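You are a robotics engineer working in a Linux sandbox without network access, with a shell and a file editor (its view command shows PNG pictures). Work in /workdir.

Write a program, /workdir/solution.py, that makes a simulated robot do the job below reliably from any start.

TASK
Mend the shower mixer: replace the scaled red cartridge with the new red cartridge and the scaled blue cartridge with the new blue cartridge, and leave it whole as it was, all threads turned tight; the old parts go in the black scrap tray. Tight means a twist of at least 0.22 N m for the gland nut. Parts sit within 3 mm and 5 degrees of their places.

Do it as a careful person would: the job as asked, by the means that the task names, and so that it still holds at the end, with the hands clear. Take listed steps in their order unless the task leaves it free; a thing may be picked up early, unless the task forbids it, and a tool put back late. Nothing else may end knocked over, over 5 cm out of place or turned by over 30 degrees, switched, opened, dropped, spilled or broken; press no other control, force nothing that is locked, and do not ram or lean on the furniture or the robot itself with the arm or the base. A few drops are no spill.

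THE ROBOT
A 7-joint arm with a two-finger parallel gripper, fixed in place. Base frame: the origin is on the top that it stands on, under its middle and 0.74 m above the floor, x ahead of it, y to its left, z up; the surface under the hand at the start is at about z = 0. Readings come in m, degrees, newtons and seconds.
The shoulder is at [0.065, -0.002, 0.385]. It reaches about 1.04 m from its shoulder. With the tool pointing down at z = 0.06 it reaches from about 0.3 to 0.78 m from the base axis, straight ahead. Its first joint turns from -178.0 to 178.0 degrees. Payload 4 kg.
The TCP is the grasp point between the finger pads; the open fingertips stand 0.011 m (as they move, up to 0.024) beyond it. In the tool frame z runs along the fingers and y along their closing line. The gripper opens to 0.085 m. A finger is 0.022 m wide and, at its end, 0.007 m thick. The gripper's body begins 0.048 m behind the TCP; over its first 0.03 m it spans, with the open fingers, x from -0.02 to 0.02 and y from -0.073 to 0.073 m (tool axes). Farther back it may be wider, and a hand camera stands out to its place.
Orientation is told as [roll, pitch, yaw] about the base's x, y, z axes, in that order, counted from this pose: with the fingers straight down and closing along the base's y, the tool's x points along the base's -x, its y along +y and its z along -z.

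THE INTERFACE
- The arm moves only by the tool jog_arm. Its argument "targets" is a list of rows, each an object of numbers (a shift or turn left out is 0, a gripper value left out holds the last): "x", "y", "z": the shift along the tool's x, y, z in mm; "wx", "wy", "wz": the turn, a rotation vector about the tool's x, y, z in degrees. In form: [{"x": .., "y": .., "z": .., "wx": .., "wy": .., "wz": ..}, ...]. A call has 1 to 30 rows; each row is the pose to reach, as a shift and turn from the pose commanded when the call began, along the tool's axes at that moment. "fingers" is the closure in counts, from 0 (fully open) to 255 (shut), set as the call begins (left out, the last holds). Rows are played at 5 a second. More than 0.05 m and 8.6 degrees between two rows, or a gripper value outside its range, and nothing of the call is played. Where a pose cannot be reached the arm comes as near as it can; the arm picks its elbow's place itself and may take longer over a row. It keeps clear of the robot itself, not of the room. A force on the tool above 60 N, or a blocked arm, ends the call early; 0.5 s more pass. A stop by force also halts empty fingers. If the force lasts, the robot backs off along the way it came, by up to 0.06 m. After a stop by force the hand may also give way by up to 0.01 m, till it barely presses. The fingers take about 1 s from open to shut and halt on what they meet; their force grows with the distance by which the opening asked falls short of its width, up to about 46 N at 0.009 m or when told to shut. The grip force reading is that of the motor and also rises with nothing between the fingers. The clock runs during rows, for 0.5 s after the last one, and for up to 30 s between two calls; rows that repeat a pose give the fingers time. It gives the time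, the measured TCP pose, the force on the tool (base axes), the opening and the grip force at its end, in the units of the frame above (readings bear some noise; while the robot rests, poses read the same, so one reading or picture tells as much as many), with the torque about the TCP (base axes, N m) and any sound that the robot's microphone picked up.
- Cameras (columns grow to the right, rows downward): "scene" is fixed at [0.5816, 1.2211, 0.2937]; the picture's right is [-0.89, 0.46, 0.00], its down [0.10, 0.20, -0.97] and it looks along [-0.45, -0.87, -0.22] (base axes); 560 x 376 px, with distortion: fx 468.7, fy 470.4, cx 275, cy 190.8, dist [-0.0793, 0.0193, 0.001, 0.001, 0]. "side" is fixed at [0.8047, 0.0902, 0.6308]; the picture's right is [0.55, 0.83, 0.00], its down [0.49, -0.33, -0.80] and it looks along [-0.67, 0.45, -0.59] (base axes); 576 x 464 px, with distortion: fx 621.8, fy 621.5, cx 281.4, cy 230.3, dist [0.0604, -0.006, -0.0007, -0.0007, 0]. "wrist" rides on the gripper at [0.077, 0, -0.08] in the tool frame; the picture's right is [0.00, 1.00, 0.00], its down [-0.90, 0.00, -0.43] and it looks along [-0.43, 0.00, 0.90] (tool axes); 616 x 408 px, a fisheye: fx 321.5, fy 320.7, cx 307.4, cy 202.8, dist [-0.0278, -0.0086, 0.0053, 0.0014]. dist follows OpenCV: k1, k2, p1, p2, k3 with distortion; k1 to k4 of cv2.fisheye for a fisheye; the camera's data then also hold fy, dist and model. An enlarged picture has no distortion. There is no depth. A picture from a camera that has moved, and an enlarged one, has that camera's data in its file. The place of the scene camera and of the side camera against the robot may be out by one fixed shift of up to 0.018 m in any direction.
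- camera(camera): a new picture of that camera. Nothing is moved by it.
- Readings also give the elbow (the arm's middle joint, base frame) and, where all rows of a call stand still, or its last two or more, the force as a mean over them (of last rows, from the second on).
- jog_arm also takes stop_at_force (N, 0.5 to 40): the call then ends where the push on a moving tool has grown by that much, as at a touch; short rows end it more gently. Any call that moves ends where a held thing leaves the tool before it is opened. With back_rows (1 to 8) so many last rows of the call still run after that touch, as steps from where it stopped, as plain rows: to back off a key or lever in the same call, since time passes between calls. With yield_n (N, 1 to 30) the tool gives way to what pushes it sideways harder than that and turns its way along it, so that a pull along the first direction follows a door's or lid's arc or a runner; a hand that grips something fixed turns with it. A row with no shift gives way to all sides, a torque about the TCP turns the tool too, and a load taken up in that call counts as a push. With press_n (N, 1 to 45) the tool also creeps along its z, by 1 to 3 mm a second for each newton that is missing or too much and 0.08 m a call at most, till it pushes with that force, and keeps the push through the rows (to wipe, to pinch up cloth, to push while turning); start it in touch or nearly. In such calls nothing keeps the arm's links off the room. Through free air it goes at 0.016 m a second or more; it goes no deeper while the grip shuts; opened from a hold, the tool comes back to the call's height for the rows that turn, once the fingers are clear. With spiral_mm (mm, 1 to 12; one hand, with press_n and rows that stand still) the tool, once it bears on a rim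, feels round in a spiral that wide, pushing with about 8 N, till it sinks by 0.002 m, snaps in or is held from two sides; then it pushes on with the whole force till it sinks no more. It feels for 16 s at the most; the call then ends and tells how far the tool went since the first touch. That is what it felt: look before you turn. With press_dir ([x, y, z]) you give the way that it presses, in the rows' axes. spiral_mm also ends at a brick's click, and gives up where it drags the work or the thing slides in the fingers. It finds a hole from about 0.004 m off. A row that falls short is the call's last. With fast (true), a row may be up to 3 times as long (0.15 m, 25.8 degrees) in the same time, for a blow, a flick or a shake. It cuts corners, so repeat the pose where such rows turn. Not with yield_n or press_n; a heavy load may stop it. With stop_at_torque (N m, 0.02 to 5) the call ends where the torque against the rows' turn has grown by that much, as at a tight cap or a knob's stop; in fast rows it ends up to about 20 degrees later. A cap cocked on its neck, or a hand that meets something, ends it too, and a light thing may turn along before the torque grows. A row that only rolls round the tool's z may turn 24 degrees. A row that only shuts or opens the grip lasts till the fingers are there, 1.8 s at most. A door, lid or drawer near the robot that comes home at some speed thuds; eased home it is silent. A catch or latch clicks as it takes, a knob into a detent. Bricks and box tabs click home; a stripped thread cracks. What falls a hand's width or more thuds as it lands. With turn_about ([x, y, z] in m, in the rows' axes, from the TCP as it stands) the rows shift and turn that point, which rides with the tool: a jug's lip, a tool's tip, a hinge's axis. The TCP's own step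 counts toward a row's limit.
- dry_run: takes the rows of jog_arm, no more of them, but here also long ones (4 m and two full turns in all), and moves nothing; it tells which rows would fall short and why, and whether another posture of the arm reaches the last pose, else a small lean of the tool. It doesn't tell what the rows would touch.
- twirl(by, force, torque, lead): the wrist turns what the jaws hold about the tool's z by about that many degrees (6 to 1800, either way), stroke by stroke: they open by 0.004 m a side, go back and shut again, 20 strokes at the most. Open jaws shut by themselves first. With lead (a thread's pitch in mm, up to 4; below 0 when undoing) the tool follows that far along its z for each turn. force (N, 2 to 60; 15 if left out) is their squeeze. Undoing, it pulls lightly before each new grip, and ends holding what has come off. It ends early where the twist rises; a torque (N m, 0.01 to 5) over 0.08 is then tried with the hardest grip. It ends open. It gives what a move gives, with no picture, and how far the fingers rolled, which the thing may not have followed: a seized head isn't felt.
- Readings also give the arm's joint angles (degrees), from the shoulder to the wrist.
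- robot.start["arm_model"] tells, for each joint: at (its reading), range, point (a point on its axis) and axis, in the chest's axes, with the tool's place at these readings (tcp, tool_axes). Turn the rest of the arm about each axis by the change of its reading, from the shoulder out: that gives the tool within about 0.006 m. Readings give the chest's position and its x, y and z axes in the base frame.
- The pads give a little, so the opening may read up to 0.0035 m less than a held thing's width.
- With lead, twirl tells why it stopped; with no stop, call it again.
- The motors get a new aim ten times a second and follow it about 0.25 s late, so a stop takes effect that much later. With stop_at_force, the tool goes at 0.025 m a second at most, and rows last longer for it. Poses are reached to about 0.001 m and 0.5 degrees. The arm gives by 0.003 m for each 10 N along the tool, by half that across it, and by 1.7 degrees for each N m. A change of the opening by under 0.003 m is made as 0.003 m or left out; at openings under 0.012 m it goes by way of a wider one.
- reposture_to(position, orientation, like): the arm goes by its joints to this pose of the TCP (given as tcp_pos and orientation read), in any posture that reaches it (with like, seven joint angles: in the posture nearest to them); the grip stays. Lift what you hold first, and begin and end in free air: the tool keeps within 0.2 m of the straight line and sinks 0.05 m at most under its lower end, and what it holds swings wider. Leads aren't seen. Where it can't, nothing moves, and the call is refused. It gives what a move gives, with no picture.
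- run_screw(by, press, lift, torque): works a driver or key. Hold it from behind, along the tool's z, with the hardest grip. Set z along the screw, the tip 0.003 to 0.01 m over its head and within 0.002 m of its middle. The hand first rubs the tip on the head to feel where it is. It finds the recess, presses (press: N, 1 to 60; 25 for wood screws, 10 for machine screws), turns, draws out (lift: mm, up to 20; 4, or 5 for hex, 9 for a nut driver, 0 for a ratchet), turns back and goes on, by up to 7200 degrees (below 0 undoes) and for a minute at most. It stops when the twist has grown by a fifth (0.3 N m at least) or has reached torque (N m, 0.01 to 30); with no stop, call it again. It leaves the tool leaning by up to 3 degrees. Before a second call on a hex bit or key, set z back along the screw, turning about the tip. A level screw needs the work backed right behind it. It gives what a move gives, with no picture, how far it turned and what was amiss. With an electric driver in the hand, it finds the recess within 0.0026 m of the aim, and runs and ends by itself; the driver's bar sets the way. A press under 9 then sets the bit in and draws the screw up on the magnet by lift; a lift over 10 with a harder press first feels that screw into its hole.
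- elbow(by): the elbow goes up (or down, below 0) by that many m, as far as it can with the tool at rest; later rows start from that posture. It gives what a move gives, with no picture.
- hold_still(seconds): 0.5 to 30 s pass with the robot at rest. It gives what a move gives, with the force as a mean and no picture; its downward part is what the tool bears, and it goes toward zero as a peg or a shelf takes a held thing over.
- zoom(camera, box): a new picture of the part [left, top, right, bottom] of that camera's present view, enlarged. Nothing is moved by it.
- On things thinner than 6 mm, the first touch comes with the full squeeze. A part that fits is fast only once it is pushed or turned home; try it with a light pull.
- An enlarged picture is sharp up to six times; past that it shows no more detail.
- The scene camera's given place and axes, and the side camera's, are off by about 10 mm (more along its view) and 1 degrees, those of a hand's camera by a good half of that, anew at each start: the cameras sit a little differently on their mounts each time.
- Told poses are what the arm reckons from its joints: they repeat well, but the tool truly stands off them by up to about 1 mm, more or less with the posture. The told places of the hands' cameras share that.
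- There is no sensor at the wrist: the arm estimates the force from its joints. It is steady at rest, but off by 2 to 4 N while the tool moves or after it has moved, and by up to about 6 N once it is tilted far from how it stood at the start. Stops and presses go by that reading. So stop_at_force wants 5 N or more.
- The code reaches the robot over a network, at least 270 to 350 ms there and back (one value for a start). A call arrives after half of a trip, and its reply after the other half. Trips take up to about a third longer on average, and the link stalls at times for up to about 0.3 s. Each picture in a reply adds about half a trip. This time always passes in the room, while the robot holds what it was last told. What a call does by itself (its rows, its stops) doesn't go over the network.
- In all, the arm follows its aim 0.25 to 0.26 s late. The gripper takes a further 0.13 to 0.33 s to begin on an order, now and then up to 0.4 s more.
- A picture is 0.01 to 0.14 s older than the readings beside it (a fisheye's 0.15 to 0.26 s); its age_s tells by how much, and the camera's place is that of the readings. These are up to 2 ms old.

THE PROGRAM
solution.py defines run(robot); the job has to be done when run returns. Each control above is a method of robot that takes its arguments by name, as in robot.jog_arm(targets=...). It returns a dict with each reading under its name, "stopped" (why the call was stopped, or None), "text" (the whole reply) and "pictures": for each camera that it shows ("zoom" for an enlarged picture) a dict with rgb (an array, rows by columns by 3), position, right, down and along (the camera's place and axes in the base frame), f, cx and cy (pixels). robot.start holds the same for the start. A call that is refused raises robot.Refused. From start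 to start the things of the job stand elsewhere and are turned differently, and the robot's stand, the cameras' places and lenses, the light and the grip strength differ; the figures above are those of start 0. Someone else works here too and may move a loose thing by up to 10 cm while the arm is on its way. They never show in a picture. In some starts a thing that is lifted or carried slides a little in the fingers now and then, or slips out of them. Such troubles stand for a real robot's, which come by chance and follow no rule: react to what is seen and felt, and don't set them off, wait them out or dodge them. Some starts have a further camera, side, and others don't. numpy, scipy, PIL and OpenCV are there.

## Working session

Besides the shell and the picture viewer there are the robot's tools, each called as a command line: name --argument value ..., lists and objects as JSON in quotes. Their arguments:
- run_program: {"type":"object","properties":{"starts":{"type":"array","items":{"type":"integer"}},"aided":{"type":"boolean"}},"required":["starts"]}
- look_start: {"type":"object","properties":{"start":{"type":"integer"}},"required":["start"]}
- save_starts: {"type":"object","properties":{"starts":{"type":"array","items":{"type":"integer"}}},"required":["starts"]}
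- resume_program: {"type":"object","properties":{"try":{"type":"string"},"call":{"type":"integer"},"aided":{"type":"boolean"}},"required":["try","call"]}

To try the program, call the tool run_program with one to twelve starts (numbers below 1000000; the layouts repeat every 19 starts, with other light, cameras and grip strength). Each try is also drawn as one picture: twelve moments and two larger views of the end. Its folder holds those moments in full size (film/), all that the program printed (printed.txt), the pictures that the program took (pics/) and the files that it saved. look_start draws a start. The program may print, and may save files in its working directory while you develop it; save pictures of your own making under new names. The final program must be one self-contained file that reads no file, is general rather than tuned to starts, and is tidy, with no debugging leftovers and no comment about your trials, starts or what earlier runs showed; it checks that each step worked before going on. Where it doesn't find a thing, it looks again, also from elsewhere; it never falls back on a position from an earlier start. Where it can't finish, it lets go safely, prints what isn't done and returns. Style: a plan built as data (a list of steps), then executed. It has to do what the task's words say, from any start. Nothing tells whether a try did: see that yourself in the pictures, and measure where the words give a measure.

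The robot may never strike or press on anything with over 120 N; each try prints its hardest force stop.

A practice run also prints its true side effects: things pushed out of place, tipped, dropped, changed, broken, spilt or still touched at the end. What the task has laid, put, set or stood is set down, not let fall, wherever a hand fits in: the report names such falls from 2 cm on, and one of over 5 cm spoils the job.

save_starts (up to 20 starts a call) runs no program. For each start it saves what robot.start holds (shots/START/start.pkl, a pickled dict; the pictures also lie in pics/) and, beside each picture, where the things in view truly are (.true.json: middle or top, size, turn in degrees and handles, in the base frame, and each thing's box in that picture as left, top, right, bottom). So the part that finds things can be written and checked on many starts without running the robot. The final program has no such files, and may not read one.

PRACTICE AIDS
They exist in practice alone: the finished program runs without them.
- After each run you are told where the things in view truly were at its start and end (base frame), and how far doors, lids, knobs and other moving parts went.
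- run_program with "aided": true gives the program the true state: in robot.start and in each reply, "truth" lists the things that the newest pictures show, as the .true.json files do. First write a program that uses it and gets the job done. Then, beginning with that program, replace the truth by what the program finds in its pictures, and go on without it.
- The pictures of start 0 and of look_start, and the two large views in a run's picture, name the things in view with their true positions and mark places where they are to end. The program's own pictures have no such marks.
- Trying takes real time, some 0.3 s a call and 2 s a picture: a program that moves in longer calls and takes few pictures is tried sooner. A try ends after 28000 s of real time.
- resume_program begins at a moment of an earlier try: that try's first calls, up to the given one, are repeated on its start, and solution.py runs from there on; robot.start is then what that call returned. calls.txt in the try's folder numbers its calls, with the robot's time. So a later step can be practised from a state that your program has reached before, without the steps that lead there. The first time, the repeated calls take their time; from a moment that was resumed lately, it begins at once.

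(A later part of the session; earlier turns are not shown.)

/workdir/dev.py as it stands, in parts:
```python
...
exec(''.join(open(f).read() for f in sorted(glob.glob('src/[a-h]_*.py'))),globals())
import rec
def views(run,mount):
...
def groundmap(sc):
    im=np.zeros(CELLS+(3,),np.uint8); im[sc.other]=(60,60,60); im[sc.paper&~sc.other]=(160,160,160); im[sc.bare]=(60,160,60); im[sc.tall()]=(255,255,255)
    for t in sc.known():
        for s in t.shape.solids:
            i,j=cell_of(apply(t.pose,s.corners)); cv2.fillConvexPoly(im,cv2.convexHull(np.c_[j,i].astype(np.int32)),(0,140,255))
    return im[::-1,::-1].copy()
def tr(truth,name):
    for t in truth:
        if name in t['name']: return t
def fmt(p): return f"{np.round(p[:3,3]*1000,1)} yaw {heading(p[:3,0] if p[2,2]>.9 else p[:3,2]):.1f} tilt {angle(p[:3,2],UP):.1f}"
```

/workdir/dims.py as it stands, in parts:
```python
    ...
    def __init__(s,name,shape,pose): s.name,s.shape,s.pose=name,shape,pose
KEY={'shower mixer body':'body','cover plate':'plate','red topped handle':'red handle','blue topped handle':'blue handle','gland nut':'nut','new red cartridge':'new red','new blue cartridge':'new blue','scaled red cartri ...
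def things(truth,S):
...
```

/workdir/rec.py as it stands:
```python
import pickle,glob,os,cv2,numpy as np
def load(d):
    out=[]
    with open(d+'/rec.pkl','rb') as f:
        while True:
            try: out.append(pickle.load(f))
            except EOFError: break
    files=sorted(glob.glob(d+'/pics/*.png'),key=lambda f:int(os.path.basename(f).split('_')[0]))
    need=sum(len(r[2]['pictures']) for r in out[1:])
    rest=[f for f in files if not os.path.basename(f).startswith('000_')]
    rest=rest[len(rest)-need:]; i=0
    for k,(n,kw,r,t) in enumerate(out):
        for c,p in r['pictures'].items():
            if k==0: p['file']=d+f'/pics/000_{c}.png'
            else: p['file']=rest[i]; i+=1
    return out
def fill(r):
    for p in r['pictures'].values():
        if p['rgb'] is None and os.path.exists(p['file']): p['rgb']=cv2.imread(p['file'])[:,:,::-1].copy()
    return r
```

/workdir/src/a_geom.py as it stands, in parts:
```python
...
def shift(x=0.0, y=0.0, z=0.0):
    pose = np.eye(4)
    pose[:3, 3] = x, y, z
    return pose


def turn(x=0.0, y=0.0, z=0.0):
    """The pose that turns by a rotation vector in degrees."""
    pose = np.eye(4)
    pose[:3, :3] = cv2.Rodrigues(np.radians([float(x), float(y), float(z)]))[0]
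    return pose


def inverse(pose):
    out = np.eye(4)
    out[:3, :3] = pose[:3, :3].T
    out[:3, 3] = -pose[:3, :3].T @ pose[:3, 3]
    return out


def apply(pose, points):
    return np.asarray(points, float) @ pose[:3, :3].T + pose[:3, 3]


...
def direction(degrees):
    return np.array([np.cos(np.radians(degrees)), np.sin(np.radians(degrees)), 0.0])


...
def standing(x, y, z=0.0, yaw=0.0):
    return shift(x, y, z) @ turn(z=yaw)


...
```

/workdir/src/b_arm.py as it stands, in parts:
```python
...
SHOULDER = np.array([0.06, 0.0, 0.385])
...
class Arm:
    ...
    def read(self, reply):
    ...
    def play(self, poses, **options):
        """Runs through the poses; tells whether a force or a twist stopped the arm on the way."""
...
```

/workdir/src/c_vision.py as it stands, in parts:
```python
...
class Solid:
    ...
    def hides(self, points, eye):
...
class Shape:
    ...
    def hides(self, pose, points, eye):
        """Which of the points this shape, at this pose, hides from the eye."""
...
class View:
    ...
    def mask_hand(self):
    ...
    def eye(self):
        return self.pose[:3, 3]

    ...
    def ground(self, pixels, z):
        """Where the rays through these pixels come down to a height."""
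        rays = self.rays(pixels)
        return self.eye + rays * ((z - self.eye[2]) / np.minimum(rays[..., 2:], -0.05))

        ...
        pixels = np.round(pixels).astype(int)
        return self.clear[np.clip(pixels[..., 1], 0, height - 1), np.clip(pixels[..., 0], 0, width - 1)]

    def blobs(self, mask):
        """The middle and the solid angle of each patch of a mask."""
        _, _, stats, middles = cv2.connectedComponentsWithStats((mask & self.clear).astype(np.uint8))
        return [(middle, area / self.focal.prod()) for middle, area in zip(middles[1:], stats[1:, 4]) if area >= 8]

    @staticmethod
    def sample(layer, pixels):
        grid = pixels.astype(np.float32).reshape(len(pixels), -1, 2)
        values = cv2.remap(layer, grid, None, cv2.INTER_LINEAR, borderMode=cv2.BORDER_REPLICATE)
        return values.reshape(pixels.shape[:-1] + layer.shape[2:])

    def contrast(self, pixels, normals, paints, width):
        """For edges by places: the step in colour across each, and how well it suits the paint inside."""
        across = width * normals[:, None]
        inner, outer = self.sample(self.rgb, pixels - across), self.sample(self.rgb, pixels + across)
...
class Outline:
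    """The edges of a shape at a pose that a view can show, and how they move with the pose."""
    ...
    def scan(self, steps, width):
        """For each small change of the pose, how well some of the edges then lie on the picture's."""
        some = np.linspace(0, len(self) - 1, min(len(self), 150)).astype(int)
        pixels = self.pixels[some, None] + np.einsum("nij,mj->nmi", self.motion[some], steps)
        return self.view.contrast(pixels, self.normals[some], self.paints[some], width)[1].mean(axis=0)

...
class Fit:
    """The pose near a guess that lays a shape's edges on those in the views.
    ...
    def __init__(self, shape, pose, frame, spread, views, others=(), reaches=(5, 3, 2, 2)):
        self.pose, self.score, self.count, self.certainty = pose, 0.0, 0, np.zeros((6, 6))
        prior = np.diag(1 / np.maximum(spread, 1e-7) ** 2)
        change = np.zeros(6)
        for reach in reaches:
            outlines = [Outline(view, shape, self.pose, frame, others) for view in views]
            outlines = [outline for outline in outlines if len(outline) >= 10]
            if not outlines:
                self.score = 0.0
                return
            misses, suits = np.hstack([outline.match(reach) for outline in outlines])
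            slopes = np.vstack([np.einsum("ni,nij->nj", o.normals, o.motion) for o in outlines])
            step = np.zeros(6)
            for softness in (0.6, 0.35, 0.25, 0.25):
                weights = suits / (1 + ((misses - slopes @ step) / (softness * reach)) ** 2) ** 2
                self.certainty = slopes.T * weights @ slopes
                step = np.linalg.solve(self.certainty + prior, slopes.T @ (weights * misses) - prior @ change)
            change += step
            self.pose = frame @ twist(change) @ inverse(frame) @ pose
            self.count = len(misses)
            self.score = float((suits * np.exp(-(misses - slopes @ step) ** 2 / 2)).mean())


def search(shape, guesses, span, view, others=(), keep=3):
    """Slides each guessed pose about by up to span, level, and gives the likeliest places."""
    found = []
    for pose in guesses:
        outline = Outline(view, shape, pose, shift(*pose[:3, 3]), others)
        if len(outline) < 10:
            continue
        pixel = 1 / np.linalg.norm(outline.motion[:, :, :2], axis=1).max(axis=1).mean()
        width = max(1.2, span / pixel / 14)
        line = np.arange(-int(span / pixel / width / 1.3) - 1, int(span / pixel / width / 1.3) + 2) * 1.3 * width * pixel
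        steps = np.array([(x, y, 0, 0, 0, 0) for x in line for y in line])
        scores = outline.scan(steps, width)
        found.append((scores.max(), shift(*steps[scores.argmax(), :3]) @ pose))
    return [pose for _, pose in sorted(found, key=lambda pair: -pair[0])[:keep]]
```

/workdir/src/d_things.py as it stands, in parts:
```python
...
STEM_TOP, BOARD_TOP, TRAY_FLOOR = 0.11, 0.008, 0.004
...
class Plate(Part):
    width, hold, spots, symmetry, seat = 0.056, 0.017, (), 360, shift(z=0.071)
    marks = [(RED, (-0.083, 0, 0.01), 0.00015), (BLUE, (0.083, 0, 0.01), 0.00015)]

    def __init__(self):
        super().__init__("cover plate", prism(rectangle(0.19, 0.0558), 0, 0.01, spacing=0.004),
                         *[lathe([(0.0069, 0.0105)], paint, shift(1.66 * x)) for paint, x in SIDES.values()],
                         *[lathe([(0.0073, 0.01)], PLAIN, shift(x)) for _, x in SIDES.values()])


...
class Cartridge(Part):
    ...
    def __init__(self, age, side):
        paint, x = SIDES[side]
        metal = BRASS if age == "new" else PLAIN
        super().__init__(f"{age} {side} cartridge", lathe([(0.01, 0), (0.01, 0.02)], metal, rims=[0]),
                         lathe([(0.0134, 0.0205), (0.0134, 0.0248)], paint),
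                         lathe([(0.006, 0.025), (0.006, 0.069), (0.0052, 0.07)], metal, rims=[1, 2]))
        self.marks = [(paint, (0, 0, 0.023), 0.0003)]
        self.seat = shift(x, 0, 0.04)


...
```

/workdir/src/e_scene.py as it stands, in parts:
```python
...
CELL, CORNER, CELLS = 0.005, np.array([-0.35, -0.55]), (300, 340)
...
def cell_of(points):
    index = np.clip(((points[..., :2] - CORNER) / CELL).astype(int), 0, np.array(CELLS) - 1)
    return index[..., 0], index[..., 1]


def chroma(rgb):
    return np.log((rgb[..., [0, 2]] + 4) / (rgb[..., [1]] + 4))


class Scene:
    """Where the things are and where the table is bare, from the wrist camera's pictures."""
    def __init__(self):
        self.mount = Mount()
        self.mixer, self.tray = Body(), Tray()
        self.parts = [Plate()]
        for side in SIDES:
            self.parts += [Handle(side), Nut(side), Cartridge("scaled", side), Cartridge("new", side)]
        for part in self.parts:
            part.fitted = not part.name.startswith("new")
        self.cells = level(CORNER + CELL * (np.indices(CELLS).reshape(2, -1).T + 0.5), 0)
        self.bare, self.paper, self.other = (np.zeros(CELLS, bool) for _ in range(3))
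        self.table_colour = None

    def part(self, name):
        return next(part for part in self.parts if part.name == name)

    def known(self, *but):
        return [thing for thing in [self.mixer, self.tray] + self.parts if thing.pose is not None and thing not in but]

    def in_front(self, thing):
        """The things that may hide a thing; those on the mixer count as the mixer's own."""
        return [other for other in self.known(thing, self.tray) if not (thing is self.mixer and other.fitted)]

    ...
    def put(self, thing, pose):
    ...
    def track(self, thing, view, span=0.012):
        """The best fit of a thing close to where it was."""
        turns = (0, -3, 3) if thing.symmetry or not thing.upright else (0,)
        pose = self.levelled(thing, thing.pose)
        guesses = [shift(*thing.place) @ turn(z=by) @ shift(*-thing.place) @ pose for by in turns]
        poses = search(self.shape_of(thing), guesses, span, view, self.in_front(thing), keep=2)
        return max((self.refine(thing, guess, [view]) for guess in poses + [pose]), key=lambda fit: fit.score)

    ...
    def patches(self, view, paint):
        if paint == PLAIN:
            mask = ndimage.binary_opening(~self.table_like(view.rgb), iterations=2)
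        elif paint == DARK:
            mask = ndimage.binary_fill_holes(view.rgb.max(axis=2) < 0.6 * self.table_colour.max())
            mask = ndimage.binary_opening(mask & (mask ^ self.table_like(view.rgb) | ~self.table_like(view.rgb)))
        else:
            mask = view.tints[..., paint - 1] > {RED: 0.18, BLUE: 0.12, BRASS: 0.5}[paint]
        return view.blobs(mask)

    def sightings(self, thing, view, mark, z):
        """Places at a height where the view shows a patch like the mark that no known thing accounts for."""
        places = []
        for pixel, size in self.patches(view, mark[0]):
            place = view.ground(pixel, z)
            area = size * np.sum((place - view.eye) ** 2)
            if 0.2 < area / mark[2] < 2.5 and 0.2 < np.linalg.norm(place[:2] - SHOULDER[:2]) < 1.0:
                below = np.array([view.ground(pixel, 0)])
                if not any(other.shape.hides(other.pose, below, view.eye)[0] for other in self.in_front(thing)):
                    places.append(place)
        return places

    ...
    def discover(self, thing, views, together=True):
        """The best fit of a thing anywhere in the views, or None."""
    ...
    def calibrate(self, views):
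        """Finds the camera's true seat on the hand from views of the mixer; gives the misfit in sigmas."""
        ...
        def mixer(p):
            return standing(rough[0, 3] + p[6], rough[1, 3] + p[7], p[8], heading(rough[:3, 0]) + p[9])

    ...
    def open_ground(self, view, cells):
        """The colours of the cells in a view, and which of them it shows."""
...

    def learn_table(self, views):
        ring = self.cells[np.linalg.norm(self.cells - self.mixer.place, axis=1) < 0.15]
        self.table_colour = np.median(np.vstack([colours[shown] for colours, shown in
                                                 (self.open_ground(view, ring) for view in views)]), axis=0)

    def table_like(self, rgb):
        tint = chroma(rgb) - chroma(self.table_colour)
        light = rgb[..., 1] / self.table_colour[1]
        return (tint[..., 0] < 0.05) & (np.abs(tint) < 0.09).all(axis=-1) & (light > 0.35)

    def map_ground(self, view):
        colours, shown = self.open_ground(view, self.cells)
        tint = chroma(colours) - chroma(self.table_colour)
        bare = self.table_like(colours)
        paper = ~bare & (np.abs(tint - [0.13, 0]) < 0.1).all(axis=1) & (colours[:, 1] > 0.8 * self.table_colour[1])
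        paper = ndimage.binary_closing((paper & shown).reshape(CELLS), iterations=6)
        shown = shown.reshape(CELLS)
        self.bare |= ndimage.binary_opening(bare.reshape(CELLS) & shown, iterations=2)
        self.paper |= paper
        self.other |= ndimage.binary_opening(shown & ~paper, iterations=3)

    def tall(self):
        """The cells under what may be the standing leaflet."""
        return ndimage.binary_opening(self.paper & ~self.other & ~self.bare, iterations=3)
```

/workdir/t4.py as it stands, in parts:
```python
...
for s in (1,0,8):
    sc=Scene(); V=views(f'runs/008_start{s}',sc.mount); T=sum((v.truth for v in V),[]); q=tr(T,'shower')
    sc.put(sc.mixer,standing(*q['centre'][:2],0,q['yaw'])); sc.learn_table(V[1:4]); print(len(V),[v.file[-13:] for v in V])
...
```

View /workdir/tmp/m.png

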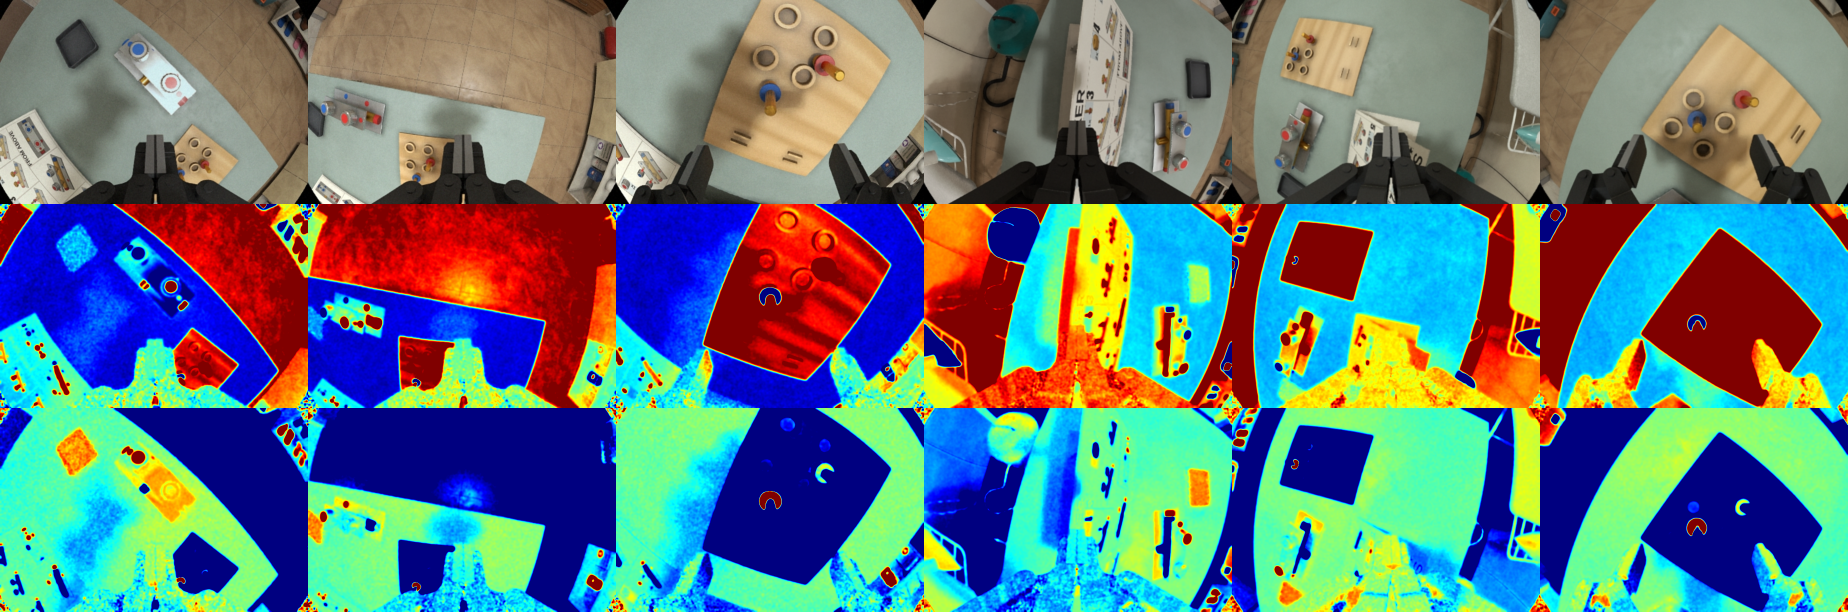

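```bash
cd /workdir; python3 - <<'E'
s=open('src/e_scene.py').read()
a=s.index("    def learn_table(self"); 
s=s[:a]+'''    def learn_table(self, views):
        """Takes the commonest colour round the mixer for the table's."""
        ring = self.cells[np.linalg.norm(self.cells - self.mixer.place, axis=1) < 0.15]
        colours = np.vstack([colours[shown] for colours, shown in (self.open_ground(view, ring) for view in views)])
        tints = chroma(colours)
        alike = np.linalg.norm(tints[::25, None] - tints, axis=2) < 0.03
        self.table_colour = np.median(colours[alike[alike.sum(axis=1).argmax()]], axis=0)

    def against_table(self, rgb):
        """How much less green, how much warmer and how many times brighter than the table a colour is."""
        red, blue = np.moveaxis(chroma(rgb) - chroma(self.table_colour), -1, 0)
        return red + blue, red - blue, rgb[..., 1] / self.table_colour[1]

    def table_like(self, rgb):
        grey, warm, light = self.against_table(rgb)
        return (np.abs(grey) < 0.055) & (np.abs(warm) < 0.18) & (light > 0.3)

    def map_ground(self, view):
        colours, shown = self.open_ground(view, self.cells)
        grey, warm, light = (layer.reshape(CELLS) for layer in self.against_table(colours))
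        shown = shown.reshape(CELLS)
        paper = shown & (grey > 0.06) & (grey < 0.25) & (warm > -0.05) & (warm < 0.3) & (light > 0.6)
        self.bare |= ndimage.binary_opening(shown & self.table_like(colours).reshape(CELLS), iterations=2)
        self.wooden |= ndimage.binary_opening(shown & (warm > 0.35), iterations=7)
        self.paper |= ndimage.binary_closing(ndimage.binary_opening(paper, iterations=2), iterations=8)
        self.tall = ndimage.binary_opening(self.paper & ~self.wooden & ~self.bare, iterations=3)

    def is_bare(self, view, part, pose):
        """Whether the view still shows bare table where a part is to stand; forgets the spot if not."""
        flat = apply(pose, part.shape.corners)[:, :2]
        near = self.cells[np.linalg.norm(self.cells[:, :2] - flat.mean(axis=0), axis=1) < 0.14]
        hull = cv2.convexHull(flat.astype(np.float32))
        cells = near[[cv2.pointPolygonTest(hull, (x, y), True) > -0.015 for x, y, _ in near]]
        colours, shown = self.open_ground(view, cells)
        grey, warm, light = self.against_table(colours)
        taken = shown & ((np.abs(grey) > 0.15) | (np.abs(warm) > 0.35))
        if taken.sum() < 12:
            return True
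        self.bare[cell_of(cells[taken])] = False
        return False

    def heights(self, *but):
        """The height of the known things over each cell."""
        tops = np.zeros(CELLS, np.float32)
        for thing in self.known(*but):
            for solid in thing.shape.solids:
                corners = apply(thing.pose, solid.corners)
                hull = cv2.convexHull(np.column_stack(cell_of(corners)[::-1]).astype(np.int32))
                tops = np.maximum(tops, cv2.fillConvexPoly(np.zeros_like(tops), hull, float(corners[:, 2].max())))
        return ndimage.grey_dilation(tops, 3)

    def spots(self, part, rest, near):
        """Poses for a part on bare table, each with a cost; roomy ones close to a point cost least."""
        room = ndimage.distance_transform_edt(self.bare & (self.heights(part) == 0)) * CELL
        shelter = ndimage.distance_transform_edt(~self.tall) * CELL
        places = self.cells.reshape(*CELLS, 3)[::3, ::3].reshape(-1, 3)
        radius = np.linalg.norm(places[:, :2] - SHOULDER[:2], axis=1)
        places = places[(radius > 0.33) & (radius < 0.68)]
        middle = apply(rest, (part.shape.corners.min(axis=0) + part.shape.corners.max(axis=0)) / 2)
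        beyond = max(np.ptp(apply(rest, part.shape.corners)[:, 0]) / 2 - 0.025, 0)
        found = []
        for yaw in range(0, 360, 15 if beyond or part.symmetry else 30):
            cells = cell_of(places[:, None] + np.linspace(-beyond, beyond, 5)[:, None] * direction(yaw))
            clearance, sheltered = room[cells].min(axis=1), shelter[cells].min(axis=1)
            costs = (4 * np.linalg.norm(places[:, :2] - near[:2], axis=1) + 30 * np.maximum(0.065 - clearance, 0)
                     + 15 * np.maximum(0.14 - sheltered, 0))
            roomy = np.flatnonzero(clearance >= 0.042)
            found += [(costs[k], standing(*places[k], yaw) @ shift(-middle[0], -middle[1]) @ rest)
                      for k in roomy[np.argsort(costs[roomy])][:150:15]]
        return sorted(found, key=lambda pair: pair[0])

    def tray_spots(self, part):
        """Upright poses for a part in the tray, away from what is in there."""
        taken = [other.place for other in self.parts if other.scrapped and other is not part]
        found = []
        for x, y in ((-0.025, 0), (0.025, 0), (0, -0.02), (0, 0.02)):
            place = apply(self.tray.pose, (x, y, TRAY_FLOOR))
            room = min((np.linalg.norm((place - other)[:2]) for other in taken), default=1)
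            cost = abs(y) * 25 + 100 * max(0.045 - room, 0) - np.linalg.norm(place - SHOULDER)
            found += [(cost + 1, standing(*place, yaw)) for yaw in range(0, 360, 15)]
        return sorted(found, key=lambda pair: pair[0])

    def in_tray(self, part):
        corners = apply(inverse(self.tray.pose) @ part.pose, part.shape.corners)
        return bool((np.abs(corners.mean(axis=0)[:2]) < [0.055, 0.045]).all() and corners[:, 2].min() < 0.012)


'''
s=s.replace("self.bare, self.paper, self.other = (np.zeros(CELLS, bool) for _ in range(3))","self.bare, self.wooden, self.paper, self.tall = (np.zeros(CELLS, bool) for _ in range(4))")
s=s.replace('''            mask = ndimage.binary_fill_holes(view.rgb.max(axis=2) < 0.6 * self.table_colour.max())
            mask = ndimage.binary_opening(mask & (mask ^ self.table_like(view.rgb) | ~self.table_like(view.rgb)))
''','''            grey, _, light = self.against_table(cv2.GaussianBlur(view.rgb, (0, 0), 1.5))
            mask = (light < 0.25) | ((light < 0.8) & (grey > 0.07))
            mask = ndimage.binary_opening(ndimage.binary_fill_holes(mask & view.clear), iterations=3)
''')
s=s.replace("mask = ndimage.binary_opening(~self.table_like(view.rgb), iterations=2)","mask = ndimage.binary_fill_holes(~self.table_like(cv2.GaussianBlur(view.rgb, (0, 0), 1)) & view.clear)\n            mask = ndimage.binary_opening(mask, iterations=2)")
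s=s.replace('''                below = np.array([view.ground(pixel, 0)])
                if not any(other.shape.hides(other.pose, below, view.eye)[0] for other in self.in_front(thing)):
''','''                below = np.array([view.ground(pixel, z - 0.004)])
                if not any(other.shape.hides(other.pose, below, view.eye)[0] for other in self.in_front(thing)):
''')
s=s.replace('''        pose = self.levelled(thing, thing.pose)
        guesses''','''        pose = self.levelled(thing, thing.pose)
        guesses''')
s=s.replace('''    @staticmethod
    def levelled(''','''    def settle(self, part, views):
        """The best fit of a part on the mixer, which leaves it a little play."""
        pose, others = part.pose, self.in_front(part)
        if part.symmetry == 60:
            turned = [pose @ turn(z=by) for by in range(-30, 30, 4)]
            pose = (search(part.shape, turned, 0.0005, views[0], others, keep=1) + [pose])[0]
        spread = np.array([0.0007, 0.0007, 0.0004, 0.1, 0.1, 2 * bool(part.symmetry)])
        return Fit(part.shape, pose, part.pose, spread, views, others, reaches=(3, 2, 2))

    @staticmethod
    def in_hand(part, views):
        """The best fit of a held part, which may have slid and swung between the fingers."""
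        hand, spread = views[0].hand, np.array([0.002, 0.0004, 0.002, 0.2, 1.0, 0.2 * bool(part.symmetry)])
        best = Fit(part.shape, part.pose, hand, spread, views[:1])
        guesses = [hand @ shift(z=z) @ turn(y=swing) @ inverse(hand) @ part.pose
                   for z in (0, 0.005, 0.01, 0.015) for swing in (0, -3, 3, -7, 7, -12, 12, -20, 20)]
        for pose in search(part.shape, guesses, 0.003, views[0], plane=hand @ turn(x=90), keep=4):
            fit = Fit(part.shape, pose, hand, spread * [1, 1, 1, 1, 2, 1], views[:1])
            if fit.score > 1.15 * best.score:
                best = fit
        return Fit(part.shape, best.pose, hand, spread, views, reaches=(3, 2, 2)) if len(views) > 1 else best

    @staticmethod
    def levelled(''')
open('src/e_scene.py','w').write(s)

s=open('src/c_vision.py').read()
a=s.index("def search(")
s=s[:a]+'''def search(shape, guesses, span, view, others=(), keep=3, plane=np.eye(4)):
    """Slides each guessed pose by up to span along a plane's x and y, and gives the likeliest places."""
    found = []
    for pose in guesses:
        outline = Outline(view, shape, pose, plane, others)
        if len(outline) < 10:
            continue
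        pixel = 1 / np.linalg.norm(outline.motion[:, :, :2], axis=1).max(axis=1).mean()
        width = max(1.2, span / pixel / 14)
        count = int(span / (1.3 * width * pixel)) + 1
        line = np.arange(-count, count + 1) * 1.3 * width * pixel
        steps = np.array([(x, y, 0, 0, 0, 0) for x in line for y in line])
        scores = outline.scan(steps, width)
        found.append((scores.max(), shift(*plane[:3, :3] @ steps[scores.argmax(), :3]) @ pose))
    return [pose for _, pose in sorted(found, key=lambda pair: -pair[0])[:keep]]


'''
s=s.replace('''            self.score = float((suits * np.exp(-(misses - slopes @ step) ** 2 / 2)).mean())
''','''            self.score = float((suits * np.exp(-(misses - slopes @ step) ** 2 / 2)).mean())

    @property
    def good(self):
        return self.score > 0.4 and self.count >= 40
''')
open('src/c_vision.py','w').write(s)
s=open('src/d_things.py').read()
s=s.replace("0.056, 0.017, (), 360","0.056, 0.022, (), 360")
open('src/d_things.py','w').write(s)
s=open('dev.py').read()
s=s.replace("im[sc.other]=(60,60,60); im[sc.paper&~sc.other]=(160,160,160); im[sc.bare]=(60,160,60); im[sc.tall()]","im[sc.paper]=(160,160,160); im[sc.wooden]=(40,60,90); im[sc.bare]=(60,160,60); im[sc.tall]")
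open('dev.py','w').write(s)
E
cat > t3.py <<'E'
from dev import *
maps=[]
for s in (0,1,2,4,8):
    sc=Scene(); V=[v for v in views(f'runs/008_start{s}',sc.mount) if not v.zoom]; T=sum((v.truth for v in V),[]); t0=time.time()
    sv=V[1:4]; cal=V[4:7]; hov=V[7:]; q=tr(T,'shower')
    sc.put(sc.mixer,standing(*q['centre'][:2],0,q['yaw']))
    for k in range(2): m=sc.calibrate(sv+cal)
    for v in V: v.mask_hand()
    sc.learn_table(sv+cal); print(s,'table',sc.table_colour)
    f=sc.discover(sc.tray,sv+cal); print('  tray',f.score,f.count,fmt(f.pose)); sc.put(sc.tray,f.pose)
    f=sc.track(sc.tray,hov[2]); print('    ',f.score,f.count,fmt(f.pose))
    for v,n in zip(hov,('new red','new blue')):
        p=sc.part(n+' cartridge'); q=tr(T,n); sc.put(p,standing(*q['centre'][:2],.008)); f=sc.track(p,v); print('  ',n,round(f.score,2),f.count,fmt(f.pose),q['centre'])
    for v in sv+cal: sc.map_ground(v)
    t0=time.time()
    for n in ('red handle','blue handle','cover plate','red gland nut'):
        p=sc.part(n); c,pose=sc.spots(p,np.eye(4),sc.mixer.place)[0]; p.fitted=False; sc.put(p,pose); print('   ',n,round(c,2),fmt(pose))
    print(time.time()-t0)
    maps.append(groundmap(sc))
cv2.imwrite('tmp/m.png',np.hstack(maps))
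E
sed -i 's/^import rec$/import rec; np.set_printoptions(suppress=True,linewidth=160)/' dev.py; time python3 t3.py
```

```text
0 table [130.90027 138.71417 129.76874]
  tray 0.7260827218705227 624 [268.  759.9  -0.7] yaw 109.3 tilt 0.0
     0.9000367087375198 120 [268.  758.9   0.1] yaw 109.5 tilt 0.0
   new red 0.6 150 [293.2 158.7   8. ] yaw 0.0 tilt 0.0 [0.293, 0.158, 0.043]
   new blue 0.56 152 [274.7 276.3   7.9] yaw 0.0 tilt 0.0 [0.274, 0.277, 0.043]
    red handle 0.51 [312.5 592.5   0. ] yaw 0.0 tilt 0.0
    blue handle 0.64 [357.5 502.5   0. ] yaw 0.0 tilt 0.0
    cover plate 1.29 [447.5 532.5   0. ] yaw 90.0 tilt 0.0
    red gland nut 1.23 [357.5 427.5   0. ] yaw 0.0 tilt 0.0
0.2298293113708496
1 table [143.06233 155.34709 146.32672]
  tray 0.6775536680429671 566 [463.2 717.5  -1.8] yaw 76.5 tilt 0.0
     0.8512151979111839 120 [463.3 715.2  -0.2] yaw 76.9 tilt 0.0
   new red 0.63 152 [461.4 177.1   7.9] yaw 0.0 tilt 0.0 [0.462, 0.176, 0.043]
   new blue 0.57 152 [393.7 213.6   8. ] yaw -0.0 tilt 0.0 [0.394, 0.213, 0.043]
    red handle 0.5 [432.5 472.5   0. ] yaw 0.0 tilt 0.0
    blue handle 0.62 [432.5 562.5   0. ] yaw 0.0 tilt 0.0
    cover plate 0.79 [372.5 397.5   0. ] yaw 135.0 tilt 0.0
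    red gland nut 0.93 [582.5 277.5   0. ] yaw 0.0 tilt 0.0
0.2581963539123535
2 table [134.36258 139.15366 129.46567]
  tray 0.5837998110249626 254 [228.6 408.4  -1. ] yaw 28.0 tilt 0.0
     0.959353680264685 120 [228.5 408.8  -0.5] yaw 27.8 tilt 0.0
   new red 0.47 144 [779.9 445.8   7.9] yaw 0.0 tilt 0.0 [0.781, 0.445, 0.043]
   new blue 0.52 148 [682.7 376.7   8. ] yaw -0.0 tilt 0.0 [0.683, 0.376, 0.043]
    red handle 0.49 [507.5 337.5   0. ] yaw 0.0 tilt 0.0
    blue handle 0.53 [357.5 532.5   0. ] yaw 0.0 tilt 0.0
    cover plate 0.78 [372.5 277.5   0. ] yaw 165.0 tilt 0.0
    red gland nut 1.04 [552.5 262.5   0. ] yaw 0.0 tilt 0.0
0.23287534713745117
4 table [155.74524 168.76892 155.99275]
  tray 0.6490724865966104 230 [373.3 218.7  -1.6] yaw 145.3 tilt 0.0
     0.8348232845722277 134 [378.5 216.1  -0.2] yaw 144.9 tilt 0.0
   new red 0.64 138 [887.4 -32.4   8. ] yaw 0.0 tilt 0.0 [0.888, -0.033, 0.043]
   new blue 0.48 149 [840.7  10.5   8.1] yaw 0.0 tilt 0.0 [0.841, 0.011, 0.043]
    red handle 0.49 [582.5 232.5   0. ] yaw 0.0 tilt 0.0
    blue handle 0.75 [672.5 232.5   0. ] yaw 0.0 tilt 0.0
    cover plate 1.04 [492.5 352.5   0. ] yaw 165.0 tilt 0.0
    red gland nut 0.8 [642.5  -7.5   0. ] yaw 0.0 tilt 0.0
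0.2379765510559082
8 table [136.05548 148.70126 134.44252]
  tray 0.7201066170908174 224 [465.  203.6   0.1] yaw 117.9 tilt 0.0
     0.7190363585255763 134 [464.9 205.5  -0.2] yaw 118.3 tilt 0.0
   new red 0.57 138 [ 868.8 -190.4    7.9] yaw 0.0 tilt 0.0 [0.869, -0.191, 0.043]
   new blue 0.5 139 [ 849.8 -119.8    8.1] yaw -0.0 tilt 0.0 [0.85, -0.12, 0.043]
    red handle 0.51 [732.5  67.5   0. ] yaw 0.0 tilt 0.0
    blue handle 0.63 [687.5 157.5   0. ] yaw 0.0 tilt 0.0
    cover plate 1.08 [582.5 277.5   0. ] yaw 120.0 tilt 0.0
    red gland nut 1.4 [447.5  52.5   0. ] yaw 0.0 tilt 0.0
0.2548837661743164
real	0m54.769s
user	0m54.526s
sys	0m0.432s
```

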